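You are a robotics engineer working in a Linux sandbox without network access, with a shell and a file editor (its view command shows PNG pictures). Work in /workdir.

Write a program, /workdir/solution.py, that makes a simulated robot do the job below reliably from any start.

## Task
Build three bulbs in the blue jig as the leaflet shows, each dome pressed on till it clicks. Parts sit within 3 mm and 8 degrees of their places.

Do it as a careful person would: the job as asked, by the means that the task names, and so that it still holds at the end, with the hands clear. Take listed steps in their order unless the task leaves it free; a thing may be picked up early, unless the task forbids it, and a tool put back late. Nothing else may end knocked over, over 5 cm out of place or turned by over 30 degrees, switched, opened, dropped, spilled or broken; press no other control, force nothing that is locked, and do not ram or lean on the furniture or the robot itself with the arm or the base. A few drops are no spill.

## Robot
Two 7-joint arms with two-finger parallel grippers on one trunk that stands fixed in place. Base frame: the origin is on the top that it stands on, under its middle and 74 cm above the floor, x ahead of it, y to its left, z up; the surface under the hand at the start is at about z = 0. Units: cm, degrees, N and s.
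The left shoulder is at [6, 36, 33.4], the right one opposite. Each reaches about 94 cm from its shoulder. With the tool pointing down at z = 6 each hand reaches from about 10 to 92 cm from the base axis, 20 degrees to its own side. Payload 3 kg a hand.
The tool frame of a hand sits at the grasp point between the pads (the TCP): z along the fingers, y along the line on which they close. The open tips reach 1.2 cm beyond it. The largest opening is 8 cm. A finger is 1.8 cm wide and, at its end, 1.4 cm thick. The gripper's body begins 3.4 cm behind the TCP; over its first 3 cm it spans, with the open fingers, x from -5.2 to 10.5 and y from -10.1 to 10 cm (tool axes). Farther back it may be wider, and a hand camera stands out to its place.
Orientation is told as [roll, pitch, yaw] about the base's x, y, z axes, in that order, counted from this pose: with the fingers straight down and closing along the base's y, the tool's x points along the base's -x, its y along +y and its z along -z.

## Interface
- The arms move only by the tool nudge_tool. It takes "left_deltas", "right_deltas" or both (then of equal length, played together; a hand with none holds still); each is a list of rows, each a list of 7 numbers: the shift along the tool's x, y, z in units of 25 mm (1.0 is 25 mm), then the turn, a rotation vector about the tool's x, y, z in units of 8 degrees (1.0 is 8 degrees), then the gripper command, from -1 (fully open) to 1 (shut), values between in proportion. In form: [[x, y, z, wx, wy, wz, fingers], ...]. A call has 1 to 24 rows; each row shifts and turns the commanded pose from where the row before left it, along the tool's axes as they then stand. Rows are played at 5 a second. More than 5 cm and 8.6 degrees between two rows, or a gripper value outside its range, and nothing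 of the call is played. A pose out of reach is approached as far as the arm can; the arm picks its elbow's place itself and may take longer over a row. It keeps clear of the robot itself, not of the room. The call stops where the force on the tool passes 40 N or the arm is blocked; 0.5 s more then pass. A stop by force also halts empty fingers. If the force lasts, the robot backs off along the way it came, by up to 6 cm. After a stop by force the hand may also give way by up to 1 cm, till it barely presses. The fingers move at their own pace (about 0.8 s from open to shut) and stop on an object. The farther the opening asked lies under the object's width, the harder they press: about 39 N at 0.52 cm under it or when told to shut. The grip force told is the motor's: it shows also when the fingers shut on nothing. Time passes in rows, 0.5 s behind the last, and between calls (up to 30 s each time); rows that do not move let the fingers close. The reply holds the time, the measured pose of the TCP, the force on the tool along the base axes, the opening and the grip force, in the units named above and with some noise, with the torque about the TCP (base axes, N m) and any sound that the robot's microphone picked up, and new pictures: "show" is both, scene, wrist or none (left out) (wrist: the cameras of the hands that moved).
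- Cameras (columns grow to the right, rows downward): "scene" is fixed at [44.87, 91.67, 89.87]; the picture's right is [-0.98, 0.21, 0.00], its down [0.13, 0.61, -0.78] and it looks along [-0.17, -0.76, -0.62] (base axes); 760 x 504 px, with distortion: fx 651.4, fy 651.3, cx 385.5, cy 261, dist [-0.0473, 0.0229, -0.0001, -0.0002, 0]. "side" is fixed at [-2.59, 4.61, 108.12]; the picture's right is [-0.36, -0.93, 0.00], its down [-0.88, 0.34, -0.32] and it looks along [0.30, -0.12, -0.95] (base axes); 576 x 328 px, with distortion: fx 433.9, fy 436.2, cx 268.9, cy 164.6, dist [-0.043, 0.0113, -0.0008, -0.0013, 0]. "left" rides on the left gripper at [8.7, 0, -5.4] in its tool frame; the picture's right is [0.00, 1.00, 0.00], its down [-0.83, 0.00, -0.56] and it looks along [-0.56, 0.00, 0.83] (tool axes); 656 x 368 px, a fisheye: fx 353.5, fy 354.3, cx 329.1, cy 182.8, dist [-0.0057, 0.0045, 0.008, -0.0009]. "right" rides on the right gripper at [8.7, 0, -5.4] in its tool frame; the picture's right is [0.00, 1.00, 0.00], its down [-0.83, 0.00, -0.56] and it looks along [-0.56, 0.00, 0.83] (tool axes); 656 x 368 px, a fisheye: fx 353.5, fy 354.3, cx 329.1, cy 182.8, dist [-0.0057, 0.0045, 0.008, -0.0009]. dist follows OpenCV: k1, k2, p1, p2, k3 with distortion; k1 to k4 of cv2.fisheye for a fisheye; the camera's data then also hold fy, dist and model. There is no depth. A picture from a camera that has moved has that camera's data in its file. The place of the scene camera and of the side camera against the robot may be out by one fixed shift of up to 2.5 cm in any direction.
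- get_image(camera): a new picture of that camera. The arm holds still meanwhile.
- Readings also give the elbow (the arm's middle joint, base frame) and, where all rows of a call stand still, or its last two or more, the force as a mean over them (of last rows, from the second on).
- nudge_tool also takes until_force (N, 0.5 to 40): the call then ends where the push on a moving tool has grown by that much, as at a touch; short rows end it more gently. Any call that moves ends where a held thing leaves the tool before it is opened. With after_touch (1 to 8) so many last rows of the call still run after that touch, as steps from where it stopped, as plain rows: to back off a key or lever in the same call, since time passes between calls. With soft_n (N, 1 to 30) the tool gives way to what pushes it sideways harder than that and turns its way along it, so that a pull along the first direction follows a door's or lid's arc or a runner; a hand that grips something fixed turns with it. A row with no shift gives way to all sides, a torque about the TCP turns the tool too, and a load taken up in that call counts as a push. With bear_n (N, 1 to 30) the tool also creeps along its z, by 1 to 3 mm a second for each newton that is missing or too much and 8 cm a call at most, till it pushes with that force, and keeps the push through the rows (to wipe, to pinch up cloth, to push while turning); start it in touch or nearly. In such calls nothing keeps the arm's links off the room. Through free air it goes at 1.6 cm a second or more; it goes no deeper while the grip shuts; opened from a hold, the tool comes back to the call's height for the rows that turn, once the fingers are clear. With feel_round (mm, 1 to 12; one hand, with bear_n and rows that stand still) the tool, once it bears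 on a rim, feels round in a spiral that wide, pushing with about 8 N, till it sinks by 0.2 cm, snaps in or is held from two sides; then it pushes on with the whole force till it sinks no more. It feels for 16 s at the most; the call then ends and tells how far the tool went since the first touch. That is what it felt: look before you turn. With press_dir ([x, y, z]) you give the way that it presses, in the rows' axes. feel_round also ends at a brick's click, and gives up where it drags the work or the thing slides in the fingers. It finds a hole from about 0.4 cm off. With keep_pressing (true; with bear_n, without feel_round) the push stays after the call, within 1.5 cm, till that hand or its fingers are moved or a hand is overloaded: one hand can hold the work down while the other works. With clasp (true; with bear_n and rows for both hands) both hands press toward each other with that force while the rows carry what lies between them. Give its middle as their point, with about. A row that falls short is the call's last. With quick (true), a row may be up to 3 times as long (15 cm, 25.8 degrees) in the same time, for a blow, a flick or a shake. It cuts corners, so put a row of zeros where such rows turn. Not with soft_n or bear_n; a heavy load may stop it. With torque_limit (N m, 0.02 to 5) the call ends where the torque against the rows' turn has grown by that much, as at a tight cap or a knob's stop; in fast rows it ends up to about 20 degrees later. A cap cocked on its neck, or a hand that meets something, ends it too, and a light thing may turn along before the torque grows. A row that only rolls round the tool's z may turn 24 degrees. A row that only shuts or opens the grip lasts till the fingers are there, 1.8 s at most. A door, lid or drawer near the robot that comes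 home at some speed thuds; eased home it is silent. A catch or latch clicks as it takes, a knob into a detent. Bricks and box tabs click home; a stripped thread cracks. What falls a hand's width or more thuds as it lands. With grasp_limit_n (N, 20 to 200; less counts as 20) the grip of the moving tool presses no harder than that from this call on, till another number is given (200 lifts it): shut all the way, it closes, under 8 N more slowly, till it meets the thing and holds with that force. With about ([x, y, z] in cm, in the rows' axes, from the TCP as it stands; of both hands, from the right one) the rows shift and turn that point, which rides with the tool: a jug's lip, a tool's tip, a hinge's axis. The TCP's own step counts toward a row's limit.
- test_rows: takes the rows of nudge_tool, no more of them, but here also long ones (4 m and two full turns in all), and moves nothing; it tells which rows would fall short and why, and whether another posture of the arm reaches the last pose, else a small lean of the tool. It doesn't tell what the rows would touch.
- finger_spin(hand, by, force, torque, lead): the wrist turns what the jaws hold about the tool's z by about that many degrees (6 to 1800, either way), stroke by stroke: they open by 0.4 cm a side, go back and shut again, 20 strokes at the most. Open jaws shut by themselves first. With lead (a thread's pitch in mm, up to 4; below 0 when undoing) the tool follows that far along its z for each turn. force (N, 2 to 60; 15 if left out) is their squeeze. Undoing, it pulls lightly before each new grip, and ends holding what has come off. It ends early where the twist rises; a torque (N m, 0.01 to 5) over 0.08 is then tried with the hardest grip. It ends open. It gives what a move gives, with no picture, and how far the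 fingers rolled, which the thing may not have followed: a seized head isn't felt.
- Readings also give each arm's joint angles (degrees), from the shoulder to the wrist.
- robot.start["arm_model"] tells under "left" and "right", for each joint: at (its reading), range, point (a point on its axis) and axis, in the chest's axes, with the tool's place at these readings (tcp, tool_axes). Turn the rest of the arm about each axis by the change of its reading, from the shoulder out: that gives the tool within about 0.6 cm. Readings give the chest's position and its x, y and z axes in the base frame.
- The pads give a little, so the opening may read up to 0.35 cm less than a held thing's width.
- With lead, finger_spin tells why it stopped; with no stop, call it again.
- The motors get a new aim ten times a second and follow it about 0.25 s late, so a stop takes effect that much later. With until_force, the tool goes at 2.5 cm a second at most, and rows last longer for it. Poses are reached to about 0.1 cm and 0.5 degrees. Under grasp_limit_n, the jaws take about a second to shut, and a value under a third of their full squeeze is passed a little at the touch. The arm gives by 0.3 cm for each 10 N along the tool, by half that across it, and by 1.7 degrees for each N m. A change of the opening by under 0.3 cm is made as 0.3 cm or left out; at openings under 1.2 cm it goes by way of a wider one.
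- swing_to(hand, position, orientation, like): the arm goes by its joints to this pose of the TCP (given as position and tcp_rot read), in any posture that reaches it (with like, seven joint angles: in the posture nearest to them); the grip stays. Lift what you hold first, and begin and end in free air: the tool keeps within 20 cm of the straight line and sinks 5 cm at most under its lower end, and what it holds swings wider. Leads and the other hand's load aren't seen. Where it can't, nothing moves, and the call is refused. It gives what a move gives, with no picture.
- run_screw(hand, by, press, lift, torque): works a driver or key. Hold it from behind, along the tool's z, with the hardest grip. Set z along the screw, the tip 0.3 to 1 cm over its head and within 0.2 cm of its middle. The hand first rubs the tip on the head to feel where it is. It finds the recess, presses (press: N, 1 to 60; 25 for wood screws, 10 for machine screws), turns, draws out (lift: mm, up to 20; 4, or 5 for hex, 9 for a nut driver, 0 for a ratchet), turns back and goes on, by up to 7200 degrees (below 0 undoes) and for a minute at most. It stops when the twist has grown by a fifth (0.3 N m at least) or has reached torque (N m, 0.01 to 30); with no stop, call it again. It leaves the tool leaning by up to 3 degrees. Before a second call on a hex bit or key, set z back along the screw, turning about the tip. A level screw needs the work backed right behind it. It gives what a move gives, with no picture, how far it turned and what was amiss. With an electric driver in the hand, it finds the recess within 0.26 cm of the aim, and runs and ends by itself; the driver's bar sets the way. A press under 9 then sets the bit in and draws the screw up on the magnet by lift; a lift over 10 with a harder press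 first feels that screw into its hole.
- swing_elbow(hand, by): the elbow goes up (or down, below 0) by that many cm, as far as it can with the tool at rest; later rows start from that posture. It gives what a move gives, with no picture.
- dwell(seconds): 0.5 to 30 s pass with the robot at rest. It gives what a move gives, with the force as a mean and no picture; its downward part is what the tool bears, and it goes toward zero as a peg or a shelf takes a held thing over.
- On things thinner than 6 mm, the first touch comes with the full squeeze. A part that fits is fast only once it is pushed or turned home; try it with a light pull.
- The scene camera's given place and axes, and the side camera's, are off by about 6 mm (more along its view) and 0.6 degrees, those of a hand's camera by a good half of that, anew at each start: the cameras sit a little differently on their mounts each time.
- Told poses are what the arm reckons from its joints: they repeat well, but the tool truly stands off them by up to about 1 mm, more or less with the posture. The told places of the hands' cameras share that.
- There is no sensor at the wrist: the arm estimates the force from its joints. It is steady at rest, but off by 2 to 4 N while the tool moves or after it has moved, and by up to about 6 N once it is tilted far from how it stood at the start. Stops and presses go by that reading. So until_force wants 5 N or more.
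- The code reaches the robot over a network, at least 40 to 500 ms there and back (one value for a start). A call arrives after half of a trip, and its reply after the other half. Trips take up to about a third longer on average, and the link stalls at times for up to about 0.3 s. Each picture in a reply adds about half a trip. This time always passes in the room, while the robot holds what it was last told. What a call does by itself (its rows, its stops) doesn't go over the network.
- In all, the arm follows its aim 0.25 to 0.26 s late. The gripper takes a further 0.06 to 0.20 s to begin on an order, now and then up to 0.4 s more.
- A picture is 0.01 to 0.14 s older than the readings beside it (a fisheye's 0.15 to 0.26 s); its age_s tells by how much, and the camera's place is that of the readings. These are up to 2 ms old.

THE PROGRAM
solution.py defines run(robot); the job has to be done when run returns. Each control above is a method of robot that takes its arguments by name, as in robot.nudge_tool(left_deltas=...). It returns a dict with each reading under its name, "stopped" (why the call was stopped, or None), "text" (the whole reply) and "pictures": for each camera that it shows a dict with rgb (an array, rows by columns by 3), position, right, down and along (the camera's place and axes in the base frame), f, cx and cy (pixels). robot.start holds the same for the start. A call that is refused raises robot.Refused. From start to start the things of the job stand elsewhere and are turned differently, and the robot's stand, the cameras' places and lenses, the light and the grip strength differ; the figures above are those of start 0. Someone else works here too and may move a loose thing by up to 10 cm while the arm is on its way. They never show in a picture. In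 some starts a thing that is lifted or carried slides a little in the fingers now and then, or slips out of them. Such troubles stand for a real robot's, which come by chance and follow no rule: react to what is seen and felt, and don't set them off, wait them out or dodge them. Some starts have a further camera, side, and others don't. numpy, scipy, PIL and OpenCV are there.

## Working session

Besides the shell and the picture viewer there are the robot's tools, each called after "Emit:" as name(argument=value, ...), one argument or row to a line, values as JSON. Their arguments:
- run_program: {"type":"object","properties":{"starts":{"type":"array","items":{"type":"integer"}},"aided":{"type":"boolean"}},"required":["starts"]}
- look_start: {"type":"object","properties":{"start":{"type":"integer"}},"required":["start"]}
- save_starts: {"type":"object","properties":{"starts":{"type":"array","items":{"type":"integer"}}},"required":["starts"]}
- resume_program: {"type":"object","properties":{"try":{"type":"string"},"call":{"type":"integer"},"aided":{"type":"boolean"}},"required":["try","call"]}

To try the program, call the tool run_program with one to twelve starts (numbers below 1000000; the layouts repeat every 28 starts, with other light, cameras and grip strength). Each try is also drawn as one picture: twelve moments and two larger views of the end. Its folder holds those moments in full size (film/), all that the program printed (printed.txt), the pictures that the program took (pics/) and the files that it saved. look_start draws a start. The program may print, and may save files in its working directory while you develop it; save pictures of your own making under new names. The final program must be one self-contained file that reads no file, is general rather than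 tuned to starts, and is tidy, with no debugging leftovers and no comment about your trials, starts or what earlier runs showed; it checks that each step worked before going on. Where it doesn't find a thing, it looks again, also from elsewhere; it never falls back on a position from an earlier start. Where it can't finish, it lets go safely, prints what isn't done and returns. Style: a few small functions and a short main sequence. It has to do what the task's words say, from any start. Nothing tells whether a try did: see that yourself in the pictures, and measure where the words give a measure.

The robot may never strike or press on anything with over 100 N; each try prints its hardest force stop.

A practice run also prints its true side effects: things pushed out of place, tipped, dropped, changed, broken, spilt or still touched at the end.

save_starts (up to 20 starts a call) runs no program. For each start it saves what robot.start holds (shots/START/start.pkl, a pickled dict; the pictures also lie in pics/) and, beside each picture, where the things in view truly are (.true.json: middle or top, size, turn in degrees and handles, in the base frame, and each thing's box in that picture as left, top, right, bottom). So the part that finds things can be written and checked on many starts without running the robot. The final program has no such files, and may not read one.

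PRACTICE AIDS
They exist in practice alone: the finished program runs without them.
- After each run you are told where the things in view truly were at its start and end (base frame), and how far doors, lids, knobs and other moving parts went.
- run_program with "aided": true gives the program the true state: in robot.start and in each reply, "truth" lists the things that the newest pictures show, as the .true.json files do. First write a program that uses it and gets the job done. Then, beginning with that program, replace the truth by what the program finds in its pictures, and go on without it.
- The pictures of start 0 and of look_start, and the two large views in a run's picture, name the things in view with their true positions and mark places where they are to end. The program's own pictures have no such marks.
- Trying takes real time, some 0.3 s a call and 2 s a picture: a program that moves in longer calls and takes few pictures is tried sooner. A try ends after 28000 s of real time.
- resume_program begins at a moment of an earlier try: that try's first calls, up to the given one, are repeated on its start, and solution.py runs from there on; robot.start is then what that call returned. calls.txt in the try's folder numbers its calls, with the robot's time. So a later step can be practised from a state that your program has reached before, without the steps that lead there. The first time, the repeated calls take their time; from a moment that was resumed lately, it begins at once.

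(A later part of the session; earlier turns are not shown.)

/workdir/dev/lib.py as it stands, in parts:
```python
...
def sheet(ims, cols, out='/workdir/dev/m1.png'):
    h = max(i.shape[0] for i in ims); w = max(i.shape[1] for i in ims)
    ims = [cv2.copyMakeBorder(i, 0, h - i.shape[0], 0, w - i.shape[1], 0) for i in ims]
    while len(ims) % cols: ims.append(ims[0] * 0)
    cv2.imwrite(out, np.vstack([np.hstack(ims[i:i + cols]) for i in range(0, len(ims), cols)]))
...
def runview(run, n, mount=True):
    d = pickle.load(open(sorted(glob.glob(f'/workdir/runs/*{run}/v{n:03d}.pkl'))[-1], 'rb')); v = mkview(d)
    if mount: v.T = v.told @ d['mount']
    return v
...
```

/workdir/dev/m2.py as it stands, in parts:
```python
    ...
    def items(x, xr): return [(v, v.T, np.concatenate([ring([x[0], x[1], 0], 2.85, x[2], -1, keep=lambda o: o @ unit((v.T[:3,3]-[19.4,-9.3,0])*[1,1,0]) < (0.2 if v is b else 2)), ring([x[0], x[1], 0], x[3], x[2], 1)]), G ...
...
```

```bash
cd /workdir && cat src/75_look.py src/65_bench.py
```

```text
# ---------------------------------------------------------------- looking round

def go(arm, bench, q, T):
    arm.other.park(bench.solids())
    arm.travel(q, bench.solids(), T)


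def from_above(swivel, tilt, R):
    return abs(swivel) / 120 + abs(tilt) / 12


def look_at(arms, bench, point, distance, dislike=from_above):
    """A picture of the point by the arm that can take it best, or None."""
    point = np.array(point, float)
    options = [(*arm.viewpoint(point, distance, bench.solids(), dislike), arm) for arm in arms]
    for _, q, T, arm in sorted(options, key=lambda option: option[0] + option[3].parked):
        if q is not None:
            try:
                go(arm, bench, q, T)
            except Stuck:
                continue
            view = arm.look()
            arm.hide_robot(view)
            return view
    return None


def find_jig(arms, bench):
    """Looks along the bench for a blue oblong, and makes sure of it from right above."""
    views = []
    for y, distance in ((-20, 55), (10, 50), (-45, 50), (-20, 42), (40, 50), (-70, 50)):
        views += filter(None, [look_at(arms, bench, [30, y, 0], distance)])
        jig, score = guess_jig(views)
        view = score > 0.3 and look_at(arms, bench, jig[:3, 3], 42)
        if view:
            views.append(view)
            jig, match = fit_jig(view, guess_jig([view])[0], [1, 1, 0.5, 0.5, 0.5, 3], (10, 6, 4, 3, 2))
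            if match > 0.7:
                return bench.set_jig(jig)
    raise Stuck('the jig was not found')


def calibrate(arm, bench, swivels):
    """Learns from pictures of the jig how the hand's camera sits, and where the jig is."""
    views = []
    for wanted, distance in zip(swivels, (20, 27, 20)):
        def dislike(swivel, tilt, R):
            return abs(swivel - wanted) / 30 + np.degrees(np.arccos(-R[2, 2])) / 15

        tries = (look_at([arm], bench, apply(bench.jig, 2 * Z), distance + more, dislike) for more in (0, 8, 20))
        views += islice(filter(None, tries), 1)
    views = [view for view in views if view.shows(view.project(apply(bench.jig, grid([-9, 9], [0], [2])))).any()]
    if views:
        mount, jig, match = fit_mount(views, bench.jig)
        if match > 0.6:
            arm.mount, arm.calibrated = mount, True
            bench.set_jig(jig)


def survey(arms, bench):
    """Finds the jig, the things round it and the parts."""
    find_jig(arms, bench)
    for swivels in ((-90, 0, 90), (-45, 20, 60)):
        for arm in sorted(arms, key=lambda arm: -abs(bench.jig[1, 3] - arm.base[1])):
            if not arm.calibrated:
                calibrate(arm, bench, swivels)
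    points = [(x, bench.jig[1, 3] + y, 0) for x, y in ((18, -36), (40, -36), (40, 0), (18, 0), (18, 40), (40, 40))]
    views = list(filter(None, (look_at(arms, bench, point, 42) for point in points)))
    bench.find_fixtures(views)
    for view in views:
        bench.notice(view)
    search(arms, bench, KINDS, bench.jig[:3, 3], 36)


def search(arms, bench, kinds, near, distance, dislike=from_above):
    """Looks at what has not been seen, the nearest first, till no part of these kinds is missing."""
    robot = [*MAST[:1], *(drum(pose(arm.base), 9, (0, 9)) for arm in arms)]
    wanted = bench.within(CELLS) & (clearance(balls_of(CELLS.reshape(-1, 3), 0)[:, None], robot + bench.fixed)
                                    > 0).reshape(CELLS.shape[:2])
    remote = np.linalg.norm(CELLS - near, axis=-1)
    for _ in range(14):
        wanted &= ~bench.seen
        need = cv2.GaussianBlur(wanted.astype(np.float32), (0, 0), 7) * wanted
        if need.max() < 0.1 or all(bench.missing(kind) <= 0 for kind in kinds):
            return
        point = CELLS.reshape(-1, 3)[((need > 0.1) * (need + 0.3) / (remote + 15)).argmax()]
        wanted &= np.linalg.norm(CELLS - point, axis=-1) > 7
        view = look_at(arms, bench, point, distance, dislike)
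        if view:
            bench.notice(view)


def search_anew(arms, bench, kind, near):
    """Goes over the whole bench for a part that is missing: from above, from the side and from nearer by.

    Where there seem to be too many of another kind, it may have been taken for one of them."""
    for distance, slant in ((36, 0), (30, 24), (28, 0)):
        for part in sorted(bench.parts, key=lambda part: np.linalg.norm(part.middle - near)):
            if bench.missing(kind) > 0 > bench.missing(part.kind) and part in bench.parts and not part.inspected:
                with suppress(Stuck):
                    inspect(arms, bench, part)
        if bench.missing(kind) > 0:
            bench.seen[:] = False
            search(arms, bench, [kind], near, distance, lambda swivel, tilt, R: from_above(swivel, tilt - slant, R))


def inspect(arms, bench, part):
    """Takes a close look at a loose part, and forgets it if it isn't there."""
    def dislike(swivel, tilt, R):
        return abs(swivel) / 120 + (abs(tilt - 24) / 10 if part.kind is DRIVER else tilt / 12 + 3 * (tilt > 20))

    for distance in (16, 21, 26, 33, 42)[part.kind is not BODY or not part.upright:]:
        view = look_at(arms, bench, part.middle, distance, dislike)
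        if view is None:
            continue
        part.distance = np.inf
        bench.notice(view)
        if part not in bench.parts:
            raise Stuck(f'the {part.kind.name} is gone')
        part.inspected = np.isfinite(part.distance)
        if part.inspected and part.kind is BODY and part.upright:
            angle = pocket_turn(view, part.T)
            part.T, part.inspected = part.T @ pose(rotation=turn(Z, angle or 0)), angle is not None
        if part.inspected:
            return
    bench.parts.remove(part)
    raise Stuck(f"the {part.kind.name} can't be made out")
# ---------------------------------------------------------------- what is known of the bench

REACH_ALONG = 58        # the job's things lie within this distance to either side of the jig
WALL = 44               # and the wall stands this far behind it
CEILING = 90            # the arms keep under this height
ROOMY, TIGHT, GRAZING = 0.35, 0.05, -0.4        # gaps between a hand at work and the outlines of the things round it
CELLS = grid(MAP_X, MAP_Y, [1.5]).reshape(len(MAP_X), len(MAP_Y), 3)


def bare(view):
    return ramp(np.abs(view.grey - 80), 45, 25) * ramp(np.abs(view.blue), 0.08, 0.04)


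def guess_jig(views):
    blue = mosaic(views, lambda view: ramp(view.blue, 0.07, 0.14), JIG_TOP)
    return find_oblong(blue, mosaic(views, bare, 0.5), (12.45, 2.97), range(-180, 0, 5))


class Bench:
    def __init__(self):
        self.jig = self.tray = None
        self.origin = pose([24, 0, 0])      # the base's axes at the jig; till it is found, as near as it may be
        self.fixed = [level(13), self.across(14, 27.5)]     # till more has been seen
        self.screens = []           # corners of things that hide the top
        self.parts = []             # the loose ones
        self.bulbs = [[], [], []]   # the parts that sit in each socket
        self.unchecked = None       # the plan by which a part was put in that has still to be checked
        self.seen = np.zeros(CELLS.shape[:2], bool)
        self.margin = ROOMY

    def but(self, **changes):
        other = copy(self)
        vars(other).update(changes)
        return other

    def set_jig(self, T):
        first, self.origin = self.jig is None, pose(T[:3, 3] * [1, 1, 0])
        self.jig = self.origin @ pose(rotation=turn(Z, yaw_of(T[:3, 0])))
        if first:
            self.fixed = [level(LOOSE_HEIGHT), self.across(14, 27.5), *self.surroundings()]

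    def across(self, behind, height, span=(-200, 200)):
        """All that lies farther than this behind the jig, up to the height."""
        return box(self.origin, (behind, 90), span, (0, height))

    def surroundings(self):
        """Room for whatever stands beyond the job's own stretch of the bench."""
        spans = (-200, -REACH_ALONG - 6), (REACH_ALONG + 6, 200)
        return [self.across(behind, height, span) for span in spans for behind, height in ((-14, 13), (19, 27.5))]

    def find_fixtures(self, views):
        near = np.abs(CELLS[..., 1] - self.jig[1, 3]) < REACH_ALONG - 15
        self.fixed = [*self.surroundings(), box(self.jig, (-12.5, 12.5), (-3, 3), (0, JIG_TOP)),
                      box(self.jig, (-14.7, 14.7), (-1.15, 1.15), (0, 0.32))]
        self.fixed += [drum(self.jig @ pose(x * X), 0.5, (0, 0.55)) for x in (-13.55, 13.55)]
        self.fixed += [drum(self.jig @ pose(i * PITCH * X), 1.8, (0, 3.1)) for i in (-1, 0, 1)]

        white = mosaic(views, whiteness, 0.3)
        foot, score = find_oblong(white, 1 - white, (21, 1.2), np.arange(-120, -60, 1.5), near, open_back=True)
        if score > 0.6:
            board = foot @ pose(-1.2 * Y, turn(X, -36))
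            self.fixed += [box(board, (-21.7, 21.7), (-0.5, 9), (0, 33.2)), box(foot, (-21.7, 21.7), (6, 21), (0, 10))]
            self.screens.append(np.vstack([apply(board, grid([-22, 22], [-0.3], [0, 33])),
                                           apply(foot, grid([-22, 22], [21], [0]))]))
        else:
            self.fixed.append(self.across(19, 27.5))

        dark = mosaic(views, lambda view: ramp(view.grey, 95, 45) * ramp(np.abs(view.blue), 0.08, 0.04), 0.6)
        tray, score = find_oblong(dark, (1 - dark) * mosaic(views, bare, 0.6), TRAY_HALF, range(-180, 0, 3), near)
        if score > 0.12:
            self.tray = tray = fit_tray(views, tray)
            self.fixed.append(box(tray, *np.outer(TRAY_HALF + 0.1, [-1, 1]), (0, TRAY_TOP)))
            for x in (-7.7, 0, 7.7):
                self.fixed += [drum(tray @ pose([x, -4, 0]), 1.9, (0, 2.5)),
                               box(tray, (x - 1.2, x + 1.2), (3.8, 5.6), (0, 1.6))]

        red = mosaic(views, lambda view: ramp(view.red, 0.15, 0.25), 3) > 0.5
        labels, count = ndimage.label(ndimage.binary_opening(red & (np.abs(CELLS[..., 0] - 25) < 25), iterations=3))
        for i in range(count):
            centre, size, angle = cv2.minAreaRect(CELLS[labels == i + 1, :2].astype(np.float32))
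            spans = np.outer(np.add(size, 1.5), [-0.5, 0.5])
            self.fixed.append(box(pose([*centre, 0], turn(Z, angle)), *spans, (0, 3.1)))

    def on_tray(self, point):
        return self.tray is not None and (np.abs(apply(inv(self.tray), point)[:2]) < TRAY_HALF).all()

    def floor(self, point):
        if (np.abs(apply(inv(self.jig), point)[:2]) < [12.45, 2.97]).all():
            return JIG_TOP
        return TRAY_TOP * self.on_tray(point)

    def within(self, points):
        return (np.abs(points - self.jig[:3, 3] + 3 * X)[..., :2] < [31, REACH_ALONG]).all(-1)

    def solids(self, without=()):
        parts = [part for part in sum(self.bulbs, self.parts) if part not in without]
        room = [self.across(WALL, 150), box(pose(), (-90, 120), (-200, 200), (CEILING, 200))]
        return room + MAST + self.fixed + [solid for part in parts for solid in part.solids]

    def seat(self, kind, socket):
        """Where a part belongs. The driver's board is toward the robot, and all else goes by the body."""
        if self.bulbs[socket]:
            return self.bulbs[socket][0].T @ pose((kind.seat - BODY.seat) * Z)
        return self.jig @ pose([(socket - 1) * PITCH, 0, kind.seat])

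    def open_sockets(self, kind):
        return [i for i, bulb in enumerate(self.bulbs) if len(bulb) == KINDS.index(kind)]

    def loose(self, kind):
        return [part for part in self.parts if part.kind is kind]

    def missing(self, kind):
        return sum(len(bulb) <= KINDS.index(kind) for bulb in self.bulbs) - len(self.loose(kind))

    def notice(self, view):
        """Brings the list of loose parts up to date with a picture."""
        for corners in self.screens + [part.hull for bulb in self.bulbs for part in bulb]:
            view.hide(corners)
        rows, columns = view.grey.shape
        ground = view.on_level(grid(range(rows), range(columns))[:, ::-1].reshape(rows, columns, 2), 2.0)
        allowed = self.within(ground) & (view.hidden == 0) & (unit(view.eye - ground)[..., 2] > 0.64)
        found = find_white_parts(view, allowed, self.floor) + find_drivers(view, allowed, self.floor)
        found = [part for part in found if view.shows(view.project(part.hull)).mean() > 0.75]
        for part in found:
            view.hide(part.hull)

        def plain(points):
            round_them = view.shows(view.project(points[..., None, :] + circle(2.5, 0, 8))).all(-1)
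            return round_them & (unit(view.eye - points)[..., 2] > 0.75)

        self.seen |= plain(CELLS) & (np.linalg.norm(view.eye - CELLS, axis=-1) < 52)
        for old in list(self.parts):
            room = 1.5 if old.kind is DRIVER else 3.5
            new = min((p for p in found if (p.kind is DRIVER) == (old.kind is DRIVER)),
                      key=lambda p: np.linalg.norm(p.middle - old.middle), default=None)
            if new and np.linalg.norm(new.middle - old.middle) < room:
                found.remove(new)
                if new.distance < max(old.distance, 30):
                    old.update(new)
            elif plain(old.middle) and np.linalg.norm(old.middle - view.eye) < max(old.distance, 35):
                self.parts.remove(old)
        self.parts += found
```

```bash
cd /workdir && grep -n "pic " runs/037_start184/log.txt | sed -n 46,100p | cut -c1-100; sed -n '310,322p;440,447p' runs/037_start184/trace.txt | cut -c1-200
```

```text
133: 301  869.8    pic 46 l T[ 44.3  -12.98   8.65][ -0.1  -0.2 -59.7]
137: 310  885.7    pic 47 l T[ 31.8  -27.73  14.23][  3.3  34.  -10.9]
142: 322  907.4    pic 48 l T[ 26.49 -28.22  14.17][  4.6  33.7 -15.1]
146: 326  911.9      pic 49 l T[ 28.78 -29.92  28.19][  4.3  34.  -13.8]
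148: 329  919.9    pic 50 l T[ 31.56 -27.9   14.2 ][  3.5  34.  -11.1]
152: 340  939.7    pic 51 l T[ 26.35 -28.18  14.15][  4.8  33.9 -15.1]
156: 344  944.0      pic 52 l T[ 28.71 -29.94  28.22][  4.2  34.  -13.9]
158: 347  952.7    pic 53 l T[ 31.55 -27.92  14.19][  3.3  34.1 -11.1]
162: 358  973.1    pic 54 l T[ 26.38 -28.15  14.13][  4.6  34.2 -15.1]
166: 362  977.5      pic 55 l T[ 28.71 -29.96  28.18][  4.1  34.2 -13.6]
168: 365  986.2    pic 56 l T[ 31.47 -27.83  14.21][  3.3  34.3 -11. ]
172: 376 1006.9    pic 57 l T[ 26.34 -28.24  14.15][  4.7  33.7 -15.4]
176: 380 1011.4      pic 58 l T[ 28.77 -29.93  28.17][  4.4  34.  -13.7]
178: 383 1020.0    pic 59 l T[ 31.48 -27.88  14.18][  3.4  33.8 -10.9]
182: 394 1040.6    pic 60 l T[ 26.31 -28.14  14.19][  4.5  33.8 -15.3]
183: 397 1043.4    pic 61 l T[ 26.38 -28.14  19.11][  4.5  33.8 -15.3]
184: 403 1056.6    pic 62 r T[ 25.73 -24.98  26.23][-8.4 33.2 28.3]
185: 406 1059.5    pic 63 r T[ 25.77 -24.97  35.27][-8.4 33.2 28.3]
190: 409 1067.8    pic 64 r T[ 29.59 -25.77  14.28][-7.  33.6 22.8]
197: 424 1103.6    pic 65 l T[ 30.15 -28.22  14.14][  3.6  34.  -12.5]
198: 427 1106.8    pic 66 l T[ 30.17 -28.26  19.14][  3.6  34.  -12.5]
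199: 430 1110.5    pic 67 l T[ 30.16 -28.18  26.11][  3.7  34.1 -12.4]
200: 433 1114.4    pic 68 l T[ 30.17 -28.2   35.16][  3.7  34.1 -12.4]
205: 436 1125.9    pic 69 l T[ 26.15 -28.25  14.13][  4.8  33.9 -15.3]
207: 444 1154.1    pic 70 r T[ 18.81 -26.49  10.29][  1.7  20.  -10.1]
214: 451 1174.2    pic 71 r T[ 25.8 -24.9  14.2][-8.5 33.4 28.3]
216: 459 1196.5    pic 72 l T[ 19.04 -26.45  10.25][  2.   19.8 -10.3]
222: 463 1207.0    pic 73 l T[ 26.35 -28.17  14.08][  4.6  33.7 -15.2]
224: 467 1221.2    pic 74 l T[ 18.85 -26.55  10.26][ 29.3  -2.5 167.2]
231: 474 1242.1    pic 75 l T[ 26.26 -28.26  14.18][  4.8  34.  -15.1]
233: 482 1266.3    pic 76 r T[ 18.94 -26.63  10.29][ 29.5  -2.6 167.1]
240: 490 1282.7    pic 77 r T[ 25.99 -25.04  14.13][-8.8 33.1 28. ]
242: 498 1307.0    pic 78 l T[ 19.34 -26.58  10.27][  2.   20.  -11.1]
249: 504 1323.7    pic 79 l T[ 26.69 -28.37  14.07][  4.6  34.  -15. ]
251: 509 1338.0    pic 80 l T[ 19.24 -26.72  10.36][ 29.3  -2.8 166.8]
 310  885.7 inspect l get_i  T[ 31.8  -27.73  14.23][  3.3  34.  -10.9] w2.99 F [-1. -2. -0.]   
 311  892.6 drag l nudge n1 g0.00 grasp=25 T[ 31.8  -27.73  14.21][  3.3  34.  -10.9] w0.00 F [-1. -2. -0.]   
 312  894.1 drag l swing off0 T[ 27.2  -27.    10.25][  2.5  19.9 -14.6] w0.00 F [ 0. -0. -1.] [45. 47. 28. 88. -5. 61. 56.]  
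 313  894.8 drag l nudge n1 g0.00  T[ 27.2  -27.    10.27][  2.6  19.8 -14.7] w0.00 F [ 0. -0. -1.]   
 314  896.5 drag l nudge n3 g0.00 until=8 T[ 27.23 -27.01   7.59][  2.6  19.8 -14.7] w0.00 F [-0. -0. -1.]   
 315  898.0 drag l nudge n5 g0.00 until=6 T[ 27.25 -27.03   7.07][  2.6  19.8 -14.7] w0.00 F [-1. -0.  0.]  stopped in row 5 ( 
 316  898.8 drag l nudge n1 g0.00  T[ 27.26 -27.05   7.06][  2.5  19.8 -14.7] w0.00 F [-1. -0.  2.]   
 317  902.7 drag l nudge n17 g0.00 until=10 T[ 22.07 -27.08   6.95][  2.6  19.8 -14.7] w0.00 F [-1. -0. -0.]   
 318  903.9 drag l nudge n3 g0.00  T[ 22.16 -27.02  10.3 ][  2.5  19.8 -14.7] w0.00 F [ 0. -1. -2.]   
 319  905.2 inspect l swing off0 T[ 25.18 -27.18  11.17][  5.2  27.1 -12.9] w0.00 F [-1. -1. -2.] [54. 47. 18. 83.  9. 70. 51.]  
 320  906.4 inspect l swing off0 T[ 26.45 -28.25  14.21][  4.5  33.7 -15.2] w0.00 F [-0. -1. -2.] [62. 49.  6. 72. 22. 82. 43.]  
 321  907.4 inspect l dwell  T[ 26.49 -28.22  14.17][  4.6  33.7 -15.1] w0.00 F [-0. -1. -2.]   
 322  907.4 inspect l get_i  T[ 26.49 -28.22  14.17][  4.6  33.7 -15.1] w0.00 F [-0. -1. -2.]   
 440 1148.6 pick r swing off1 T[ 47.12 -68.67  26.85][  9.1 -61.5 -71. ] w4.99 F [ 2. -1.  1.] [-101.  -12.   66.  141.  145.   18.  -92.]  
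 441 1151.5 pick r swing off3 T[ 21.99 -31.83  13.65][-17.6  -1.9 -11.3] w4.99 F [ 2.  0. -1.] [ -29.   -4.   70.  164.  160.  -31. -110.]  
 442 1153.0 pick r swing off1 T[ 18.82 -26.47  10.3 ][  1.7  20.  -10. ] w4.99 F [ 2. -2. -2.] [ -42.   24.   70.  159.  160.  -30. -121.]  
 443 1154.1 pick r dwell  T[ 18.81 -26.49  10.29][  1.7  20.  -10.1] w4.99 F [ 2. -2. -2.]   
 444 1154.1 pick r get_i  T[ 18.81 -26.49  10.29][  1.7  20.  -10.1] w4.99 F [ 2. -2. -2.]   
 445 1154.9 pick r nudge n1 g5.00  T[ 18.95 -26.46  10.28][  1.7  20.  -10.1] w4.99 F [ 2. -1. -1.]   
 446 1159.1 pick r nudge n9 g5.00 until=8 T[ 18.99 -26.41   2.28][ 1.5 19.6 -9.6] w4.99 F [ 1. -0. -1.]  stopped in row 9 ( 
 447 1160.8 recover r nudge n6 g5.00  T[ 19.01 -26.46  10.82][ 1.4 19.5 -9.7] w4.99 F [ 1.  1. -2.]   
```

```bash
cd /workdir && python3 - <<'EOF'
exec(open('/workdir/dev/lib.py').read())
ims=[]
for n in (47,48,60,65,69,70):
    v=runview('037_start184',n)
    ims.append(np.ascontiguousarray(v.rgb[::-1,::-1,::-1]).astype(np.uint8))
sheet(ims,2)
EOF
```

```text
(no output)
```

View /workdir/dev/m1.png

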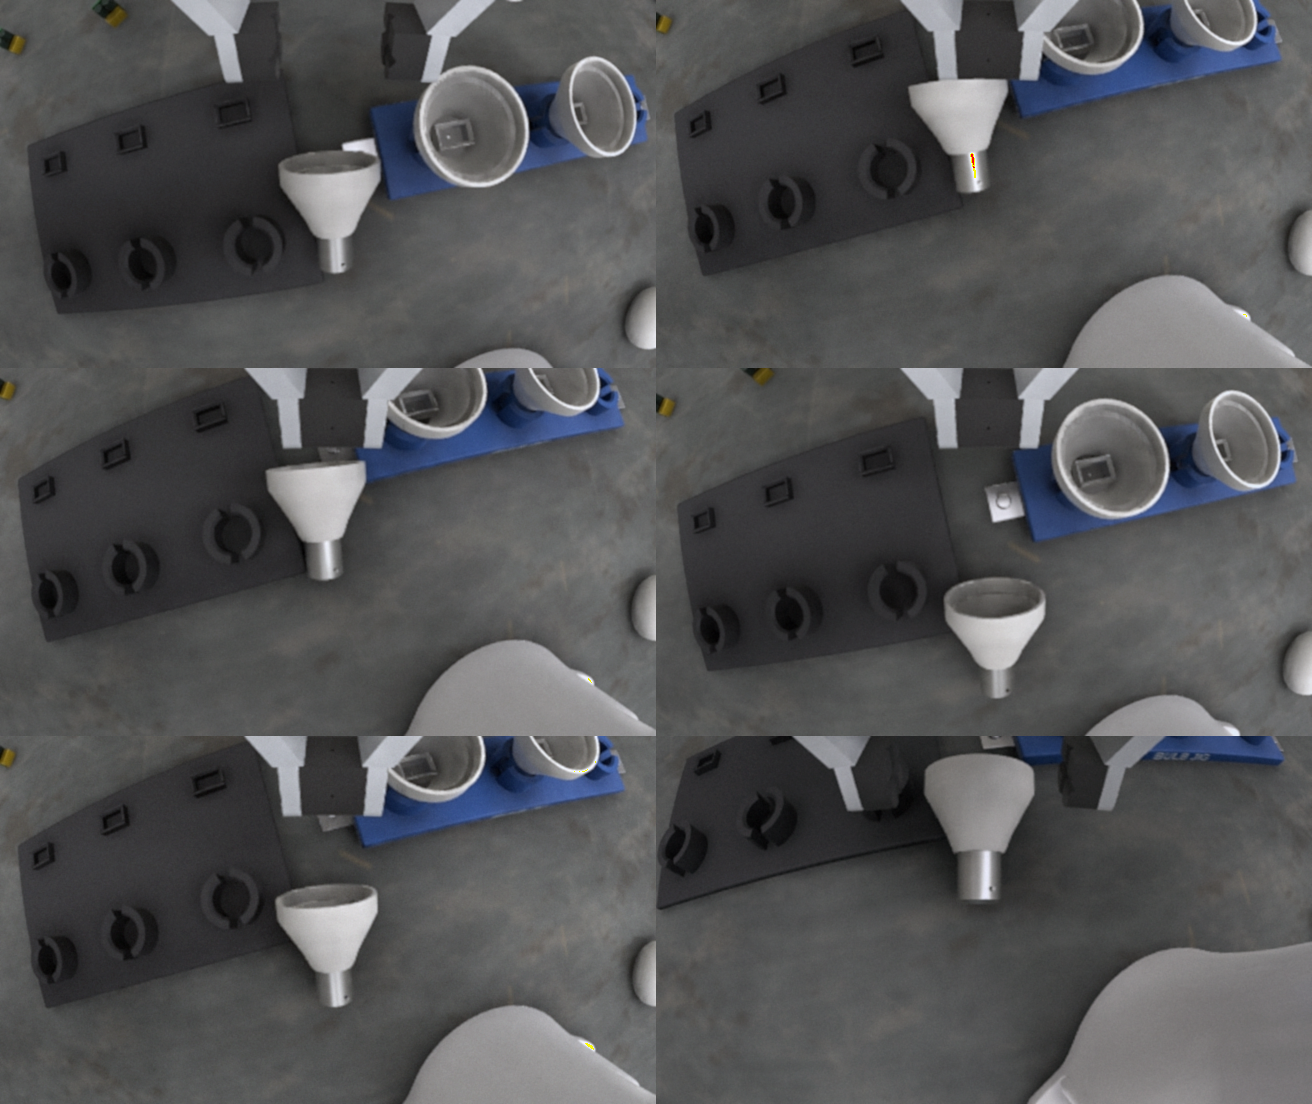

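```bash
cd /workdir && for s in 325 269 253 172 173 184 188 113; do for d in runs/*_start$s; do echo "== $d"; grep -h "HELD body\|left the tool\|stopped on its way\|slipped" $d/log.txt | grep -v "driver\|plate\|dome" | sed 's/  */ /g' | cut -c1-110; done; done
```

```text
== runs/036_start325
 73 139.6 ! row 3 the held thing left the tool; the comman [38.69 -2.39 10.16] w 4.38 foot 3.81
 93 169.3 HELD body m0.82 w5.65 prior err [-0.26 -0.02 0.04] err [-0.14 -0.13 0.01] tilt 0.7/1 yaw 90/-91.0
 113 200.6 ! ft han thing left the tool; the commanded pose thud [22.16 -1.45 19.74] w 3.69 foot 13.19
 181 344.6 HELD body m0.96 w5.67 prior err [-0.03 -0.03 0.08] err [-0.16 -0.17 0.02] tilt 0.5/2 yaw 90/45.0
 201 376.5 HELD body m0.89 w5.68 prior err [0.03 0.09 0.15] err [-0.21 -0.07 0.06] tilt 0.5/0 yaw -90/-91.0
 236 434.6 ! row 5 the held thing left the tool; the comman [17.2 6.31 10.31] w 3.73 foot 8.47
 260 500.8 HELD body m0.47 w2.10 prior err [ 0.07 -0.04 -0.1 ] err [ 0.17 -0.08 0.74] tilt 71.4/75 yaw 64/-13.
 282 547.3 HELD body m0.98 w5.67 prior err [-0.1 0. 0.03] err [-0.12 -0.12 -0.03] tilt 0.9/1 yaw 90/45.0
 298 571.7 ! row 3 the held thing left the tool; the comman [44.15 8.94 10.1 ] w 3.83 foot 3.77
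 328 641.4 HELD body m0.39 w5.67 prior err [-0.23 -0. 0.26] err [-0.23 -0. 0.26] tilt 71.7/75 yaw 90/165.0
 351 686.9 HELD body m0.89 w5.65 prior err [-0.07 0.06 0.15] err [-0.23 -0.09 -0.08] tilt 2.8/0 yaw 90/153.0
 372 719.4 HELD body m0.91 w5.68 prior err [-0.03 0.02 0.11] err [-0.19 -0.09 0.05] tilt 0.7/1 yaw 89/90.0
== runs/037_start325
 77 137.6 HELD body m0.88 w5.69 prior err [-0.09 -0.06 0.09] err [ 0.01 -0.18 0.06] tilt 0.6/1 yaw 90/-91.0
 104 184.7 HELD body m0.95 w5.69 prior err [-0.07 -0.04 0.12] err [-0.02 0.05 0.08] tilt 0.3/0 yaw 89/-91.0
 135 243.7 HELD body m0.92 w5.67 prior err [-0.01 0.02 0.07] err [-0.11 -0.11 -0.09] tilt 0.3/1 yaw 90/45.0
 156 276.8 HELD body m0.84 w5.67 prior err [ 0.1 -0. 0.15] err [-0.14 -0.09 0.03] tilt 0.6/0 yaw -91/-90.0
== runs/034_start269
 74 160.0 ! row 3 the held thing left the tool; the comman [38.71 -2.19 10.17] w 4.08 foot 3.85
 94 195.1 HELD body m0.79 w5.64 prior err [0.04 0.06 0.11] err [0.05 0.03 0.09] tilt 0.4/0 yaw 90/-90.0
 117 235.6 HELD body m0.92 w5.68 prior err [-0.02 0.04 0.12] err [-0.01 0.22 0.14] tilt 1.2/1 yaw 90/-90.0
 145 293.9 HELD body m0.98 w5.68 prior err [ 0.1 0.01 -0.1 ] err [-0.06 -0.1 0.08] tilt 2.4/4 yaw 90/45.0
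 166 331.2 HELD body m0.86 w5.64 prior err [0.1 0.02 0.09] err [ 0.03 -0.08 0.04] tilt 1.2/1 yaw -90/-89.0
== runs/037_start269
 78 166.0 HELD body m0.79 w5.68 prior err [0.11 0.05 0.09] err [0.12 0.06 0.04] tilt 0.8/0 yaw 90/-90.0
 105 221.2 HELD body m0.95 w5.68 prior err [-0.08 0.05 0.04] err [-0.03 0.05 0.05] tilt 0.4/0 yaw 89/-90.0
 136 290.9 HELD body m0.96 w5.68 prior err [ 0.18 -0.01 0.06] err [-0.03 -0.1 0.11] tilt 0.5/1 yaw 90/45.0
 157 329.1 HELD body m0.83 w5.68 prior err [0.08 0.06 0.01] err [ 0.13 -0.05 -0.03] tilt 1.4/1 yaw -90/-90.0
== runs/034_start253
 102 201.7 HELD body m0.86 w5.68 prior err [-0.07 -0.02 0.13] err [-0.04 0.06 0.12] tilt 0.5/1 yaw -90/-90.0
 125 233.7 HELD body m0.94 w5.65 prior err [-0.05 -0.02 0.13] err [0.06 0.1 0.11] tilt 0.5/0 yaw -90/90.0
 155 282.4 HELD body m0.85 w5.63 prior err [-0.06 0.05 -0.01] err [-0.04 0.1 0.04] tilt 0.3/1 yaw 90/85.0
 178 320.9 HELD body m0.87 w5.63 prior err [ 0.01 -0.02 -0.04] err [-0.05 -0.06 0.05] tilt 0.2/0 yaw -0/-5.0
 195 344.3 ! row 3 the held thing left the tool; the comma [ 46.11 -68.91 10.14] w 4.6 foot 3.83
 224 384.1 HELD body m0.90 w5.66 prior err [-0.17 0.03 0.11] err [0.01 0.04 0.01] tilt 0.7/1 yaw 90/95.0
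 247 422.9 HELD body m0.85 w5.65 prior err [-0.08 -0.01 -0.17] err [-0.09 -0.05 0.04] tilt 1.3/2 yaw -30/-23.0
 271 457.9 HELD body m0.84 w5.65 prior err [-0. 0.02 0.11] err [-0. 0.1 0.06] tilt 0.6/0 yaw 90/90.0
== runs/037_start253
 101 188.4 HELD body m0.81 w5.69 prior err [-0.14 0.01 0.1 ] err [-0.04 0.13 0.02] tilt 0.8/1 yaw -90/-90.0
 125 221.6 HELD body m0.81 w5.69 prior err [-0.13 -0.01 0.15] err [0.03 0.1 0.08] tilt 0.5/0 yaw -90/89.0
 159 290.8 HELD body m0.48 w2.20 prior err [-0.02 -0.03 0.1 ] err [0.17 0.06 0.85] tilt 58.3/72 yaw 67/149.0
 179 326.1 HELD body m0.47 w5.68 prior err [-0.2 -0.04 0.05] err [ 0.15 -0.05 -0.26] tilt 5.0/0 yaw 90/165.0
 205 374.1 HELD body m0.67 w5.68 prior err [-0.09 -0.06 0.05] err [0.05 0.08 0.01] tilt 0.6/0 yaw 90/91.0
== runs/026_start172
 104 192.6 HELD body m0.87 w5.71 prior err [-0.12 -0.06 0.07] err [-0.16 0.06 0.08] tilt 0.5/1 yaw 89/89.0
 150 275.9 ! row 3 the held thing left the tool; the comman [16.19 -9.4 10.14] w 4.27 foot 3.83
 180 323.6 HELD body m0.81 w5.63 prior err [-0.07 0.01 0.1 ] err [0.05 0.1 0.1 ] tilt 0.6/0 yaw -90/90.0
 203 369.1 HELD body m0.82 w2.62 prior err [0.06 0.08 0.13] err [0.05 0.06 0.1 ] tilt 72.5/72 yaw 142/-123.0
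 220 398.3 ! ght ha thing left the tool; the commanded pose [ 43.83 -50.74 10.18] w 3.39 foot 8.26
 240 428.9 HELD body m0.44 w5.63 prior err [-0.11 -0.06 -0.02] err [-0.11 -0.06 -0.02] tilt 0.1/1 yaw -90/-127
 265 470.0 HELD body m0.82 w5.63 prior err [0. 0.1 0.13] err [0.01 0.13 0.02] tilt 0.5/0 yaw -90/-98.0
 288 512.6 HELD body m0.85 w5.63 prior err [0.11 0.07 0.01] err [0.09 0.02 0.05] tilt 0.5/0 yaw 150/143.0
 311 548.6 HELD body m0.84 w5.63 prior err [ 0.09 -0. 0.06] err [0.05 0. 0.04] tilt 0.2/0 yaw 90/91.0
== runs/037_start172
 131 239.5 HELD body m0.84 w5.67 prior err [-0.13 0. 0.11] err [-0.13 0.08 0.04] tilt 1.0/0 yaw 90/89.0
 153 270.2 HELD body m0.85 w5.71 prior err [-0.1 -0.03 0.09] err [-0.06 0.05 0.05] tilt 1.1/1 yaw 90/-91.0
 177 307.2 HELD body m0.81 w5.71 prior err [-0.1 -0.13 0.1 ] err [-0. 0.07 0.07] tilt 0.4/1 yaw -90/89.0
== runs/026_start173
 101 188.5 HELD body m0.87 w5.70 prior err [-0.14 -0.08 0.14] err [-0.06 -0.14 0.12] tilt 0.4/0 yaw 90/90.0
 133 249.8 HELD body m0.85 w5.68 prior err [-0.07 0.11 0.09] err [-0.02 0.06 0.09] tilt 0.3/0 yaw -90/90.0
 150 275.3 ! row 3 the held thing left the tool; the comma [33.07 26.3 10.14] w 4.51 foot 3.81
 152 277.4 ! row 1 the held thing left the tool; the comma [33.05 26.34 10.58] w 0.0 
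 177 320.6 HELD body m0.86 w5.66 prior err [0.17 0.01 0.13] err [-0.03 0.02 0.1 ] tilt 4.1/4 yaw -90/94.0
 196 361.4 STUCK the right arm was stopped on its way
 196 361.4 STUCK the right arm was stopped on its way
 201 368.6 HELD body m0.85 w5.66 prior err [-0.05 0.03 -0.06] err [-0.07 0.03 0.04] tilt 0.7/0 yaw -90/94.0
 224 399.9 HELD body m0.86 w5.68 prior err [0.1 0.01 0.08] err [0.07 0.04 0.05] tilt 0.6/0 yaw -90/91.0
 251 441.0 HELD body m0.90 w5.70 prior err [ 0.05 -0.04 0.1 ] err [0.01 0.02 0.06] tilt 0.7/0 yaw -90/91.0
 300 538.0 HELD body m0.79 w2.12 prior err [ 0.04 -0.02 0.24] err [ 0.13 -0.08 0.15] tilt 72.8/73 yaw -171/105
 320 576.1 HELD body m0.87 w5.66 prior err [ 0.11 -0.1 0.1 ] err [-0.03 -0.25 0.08] tilt 0.7/0 yaw 120/57.0
 340 605.6 HELD body m0.84 w5.68 prior err [-0.14 -0.02 0.17] err [-0.12 -0.12 0.13] tilt 0.8/0 yaw 90/89.0
== runs/037_start173
 104 199.9 HELD body m0.75 w5.68 prior err [-0.07 -0.08 0.07] err [-0.05 -0.14 0.04] tilt 0.6/0 yaw 90/90.0
 138 259.6 HELD body m0.90 w5.68 prior err [-0.04 0.02 0.08] err [-0.04 -0. 0.03] tilt 0.6/0 yaw 90/-90.0
 170 320.4 HELD body m0.79 w5.68 prior err [-0.08 -0.05 0.05] err [-0.19 -0.13 0.08] tilt 1.4/0 yaw -90/-90.0
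 176 326.3 HELD body m0.83 w5.68 prior err [-0.26 -0.05 0.14] err [-0.27 -0.07 0.11] tilt 1.0/2 yaw -90/-90.0
== runs/029_start184
 108 208.4 HELD body m0.89 w5.70 prior err [-0.06 -0.03 0.17] err [-0.05 0.06 0.15] tilt 0.6/0 yaw -90/-90.0
 133 251.9 HELD body m0.91 w5.63 prior err [-0.1 -0.04 0.18] err [-0.09 0.03 0.17] tilt 0.8/0 yaw -89/91.0
 164 315.7 HELD body m0.80 w5.66 prior err [-0.09 -0.04 -0.01] err [ 0.05 -0.12 0.03] tilt 0.2/0 yaw -0/-3.0
 186 358.7 ! ght ha thing left the tool; the commanded pose [ 16.15 -11.64 15.73] w 3.7 foot 9.62
 208 420.7 HELD body m0.41 w2.55 prior err [-0.18 -0.08 0.03] err [-0.18 -0.08 0.03] tilt 71.7/72 yaw 152/65.0
 228 454.1 HELD body m0.90 w5.68 prior err [ 0.1 -0.12 0.1 ] err [-0.06 -0.14 0.16] tilt 0.8/1 yaw 150/77.0
 256 504.8 HELD body m0.84 w5.70 prior err [-0.08 0.02 0.13] err [-0.06 0.05 0.1 ] tilt 0.8/0 yaw -90/-89.0
== runs/037_start184
 107 193.1 HELD body m0.85 w5.68 prior err [-0.08 0.03 0.16] err [-0.04 0.05 0.08] tilt 0.9/0 yaw -89/-89.0
 131 236.0 ! row 4 the held thing left the tool; the comman [ 41.17 -26.1 10.15] w 3.54 foot 4.51
 164 370.0 HELD body m0.24 w5.68 prior err [-2.75 -0.06 1.95] err [-2.75 -0.06 1.95] tilt 0.4/76 yaw -90/57.0
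 253 783.3 HELD body m0.73 w5.68 prior err [-0.01 -0.03 0.07] err [-0.05 -0.1 -0.04] tilt 0.6/0 yaw -90/-89.0
== runs/029_start188
 104 195.1 HELD body m0.84 w5.63 prior err [-0.11 0.03 0.12] err [-0.15 0.05 0.1 ] tilt 0.4/0 yaw 90/-90.0
 134 246.9 HELD body m0.81 w5.63 prior err [-0.31 -0.06 0.12] err [-0.03 -0.05 0.11] tilt 3.4/4 yaw -90/84.0
 159 291.4 HELD body m0.87 w5.64 prior err [-0.1 0.02 0.09] err [ 0.03 -0.01 0.11] tilt 2.0/2 yaw -120/54.0
 189 342.4 HELD body m0.83 w5.68 prior err [0.08 0.02 0.09] err [0.04 0.01 0.06] tilt 0.7/0 yaw -90/90.0
 221 417.8 ! row 6 the held thing left the tool; the comma [26.43 22.63 10.15] w 0.45 foot 9.56
 221 417.8 STUCK the body has slipped out of the fingers
== runs/030_start188
== runs/037_start188
 109 201.1 HELD body m0.83 w5.66 prior err [-0.05 -0.05 0.1 ] err [-0.04 0.05 0.03] tilt 0.7/0 yaw 90/-91.0
 115 206.7 HELD body m0.86 w5.66 prior err [-0.04 0.03 0.07] err [-0.03 0.03 0.03] tilt 0.1/1 yaw 90/-90.0
 153 266.7 HELD body m0.87 w5.68 prior err [0.01 0.1 0.15] err [0.03 0.03 0.05] tilt 0.7/0 yaw -90/90.0
 182 320.2 HELD body m0.27 w5.67 prior err [-0.19 -0.01 0.01] err [-0.19 -0.01 0.01] tilt 0.2/1 yaw -30/-63.0
 202 348.1 HELD body m0.81 w5.68 prior err [-0.14 0.05 0.06] err [-0.07 0.11 0.06] tilt 0.8/0 yaw -90/-90.0
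== runs/022_start113
 172 374.1 HELD body m0.86 w5.67 prior err [0.03 0.08 0.09] err [-0.01 0.07 0.1 ] tilt 0.8/0 yaw -90/-90.0
 198 429.2 HELD body m0.85 w5.67 prior err [-0.02 -0.07 0.09] err [-0.18 0.02 0.07] tilt 0.7/1 yaw -90/89.0
 220 479.8 ! row 3 the held thing left the tool; the comma [26.61 21.5 10.12] w 4.48 foot 3.73
== runs/037_start113
 103 222.9 HELD body m0.89 w5.70 prior err [-0.06 -0.07 0.04] err [-0.1 -0.17 0.01] tilt 1.0/1 yaw -90/-90.0
 127 263.7 HELD body m0.81 w5.70 prior err [-0.04 0.04 0.05] err [-0.19 0.01 0.02] tilt 0.6/1 yaw -90/89.0
 158 323.5 HELD body m0.85 w5.70 prior err [0.04 0.03 0.07] err [-0.03 0.06 0.04] tilt 0.5/0 yaw 90/90.0
```

```bash
cd /workdir && cat src/55_shapes.py | sed -n 60,200p; grep -h "HELD" runs/02[2-9]*/log.txt runs/03*/log.txt | awk '{print $4, substr($5,2)}' | python3 -c "
import sys,collections,numpy as np
d=collections.defaultdict(list)
for l in sys.stdin:
    k,m=l.split(); d[k].append(float(m))
for k,v in d.items(): print(k,len(v),np.sort(v)[:14],np.median(v))
"
```

```text
        middle = far * out + TRAY_TOP * (eye @ out < far) * Z
        edges.append(line(middle - half * along, middle + half * along, out, eye, 30))
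    return np.concatenate(edges)


def driver_blocks(eye):
    """The driver's convex pieces from back to front, each with how green and how yellow it is."""
    board = [(grid([-0.8, 0.8], [-0.45, -0.29], [0, 3]), (1, 0))]
    coil = [(grid([-0.73, 0.73], [-0.29, 0.45], [0.1, 1.2]), (0, 1))]
    caps = [(np.vstack([circle(0.37, z, 12) + [x, 0.08, 0] for z in (1.7, 2.95)]), (0.3, 0)) for x in (-0.4, 0.4)]
    pieces = coil + caps if eye[2] > 1.5 else caps + coil
    return board + pieces if eye[1] > -0.29 else pieces + board


class Kind:
    """A kind of part. Its frame has its origin in the middle of its foot and z up along its axis."""

    def __init__(self, name, edges, middle, height, width, grip, seat, solids, balls, rests):
        self.name, self.edges, self.solids, self.balls = name, edges, solids, np.vstack(balls)
        self.middle, self.height = middle * Z, height
        self.width = width          # between the fingers
        self.grip = grip            # how far above its foot the fingertips end: along its axis, and across it
        self.seat = seat            # how far above the top its foot is in a finished bulb
        self.rests = rests          # the poses in which it can lie on a level top, each with the yaws that differ


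def lying(axis, angle, pivot, height, roll=0):
    """A part's pose when it is tipped over about the point at pivot on its axis, which comes to lie at height."""
    return pose(height * Z, turn(axis, angle) @ turn(Z, roll)) @ pose(-pivot * Z)


BODY = Kind('body', body_edges, 5.0, 6.8, 5.7, (4.4, 5.3), 1.2,
            lambda T: [drum(T, 1.4, (0, 2.8)), drum(T, 2.1, (2.8, 4.2)), drum(T, 2.85, (4.2, 6.8))],
            [[0, 0, 1.2, 1.2], [0, 0, 3.4, 1.6], balls_of(circle(1.9, 5.85, 10), 0.95)],
            [(pose(), [0]), (lying(Y, 72.5, 5.0, 2.5), range(0, 360, 20)), (lying(Y, 180, 6.8, 0), [0])])
DRIVER = Kind('driver', None, 1.5, 3.0, 0.9, (2.5, 1.0), 4.0,
              lambda T: [box(T, (-0.8, 0.8), (-0.45, 0.45), (0, 3))],
              [balls_of(grid([-0.4, 0.4], [0], [0.45, 1.5, 2.55]), 0.45)],
              [(T, range(0, 360, 15)) for T in [pose()] + [lying(Y, 90, 1.5, height, roll) for roll, height in (
                  (0, 0.8), (90, 0.45), (180, 0.8), (270, 0.45))]])
PLATE = Kind('plate', plate_edges, 0.15, 1.4, 1.2, (0.4, 0.4), 7.1,
             lambda T: [drum(T, 2.55, (0, 0.15)), drum(T, 0.6, (0, 1.4))],
             [balls_of(circle(2.2, 0.35, 16), 0.35), [0, 0, 0.7, 0.7]],
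             [(pose(), [0])])
DOME = Kind('dome', dome_edges, 1.15, 4.1, 5.9, (0.5, 0.5), 7.35,
            lambda T: [drum(T, 2.95, (0, 2.7)), drum(T, 2.5, (2.7, 4.1))],
            [balls_of(circle(1.8, 1.15, 10), 1.15), [0, 0, 2.1, 2.0]],
            [(pose(), [0])])
KINDS = [BODY, DRIVER, PLATE, DOME]


class Part:
    def __init__(self, kind, T, match=1.0, distance=0.0):
        self.kind, self.T = kind, T
        self.match, self.distance = match, distance     # how well it fitted its picture, and from how far
        self.inspected = False                          # whether it has been seen from nearby, its turn included
        self.moved = False                              # whether the robot has set it down where it is
        self.missed = []                                # arms and tool poses with which it wasn't picked up

    def update(self, new):
        """Takes over a new sighting. A round part that has kept its place has also kept its turn."""
        tipped = abs(tilt_of(new.T) - tilt_of(self.T)) > 20
        if self.kind is not new.kind or tipped or np.linalg.norm(new.middle - self.middle) > 0.8:
            self.inspected = False
        elif self.upright and self.kind is not DRIVER:
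            new.T = pose(new.T[:3, 3], self.T[:3, :3])
        self.kind, self.T, self.match, self.distance = new.kind, new.T, new.match, new.distance

    @property
    def middle(self):
        return apply(self.T, self.kind.middle)

    @property
    def upright(self):
        return tilt_of(self.T) < 20

    @property
    def on_head(self):
        return tilt_of(self.T) > 135

    @property
    def solids(self):
        return self.kind.solids(self.T)

    @property
    def hull(self):
        balls = carried(self.T, self.kind.balls)
        return (balls[:, None, :3] + balls[:, None, 3:] * unit(grid(*[[-1, 0, 1]] * 3))).reshape(-1, 3)
body 556 [0.24 0.27 0.28 0.29 0.3  0.33 0.39 0.4  0.41 0.41 0.42 0.44 0.45 0.45] 0.85
driver 712 [0.25 0.41 0.45 0.47 0.47 0.48 0.49 0.52 0.53 0.6  0.61 0.73 0.74 0.75] 0.9
plate 313 [0.11 0.4  0.45 0.49 0.53 0.57 0.57 0.59 0.59 0.6  0.62 0.62 0.62 0.65] 0.91
dome 313 [0.44 0.54 0.55 0.56 0.56 0.57 0.57 0.57 0.58 0.58 0.59 0.59 0.59 0.6 ] 0.71
```

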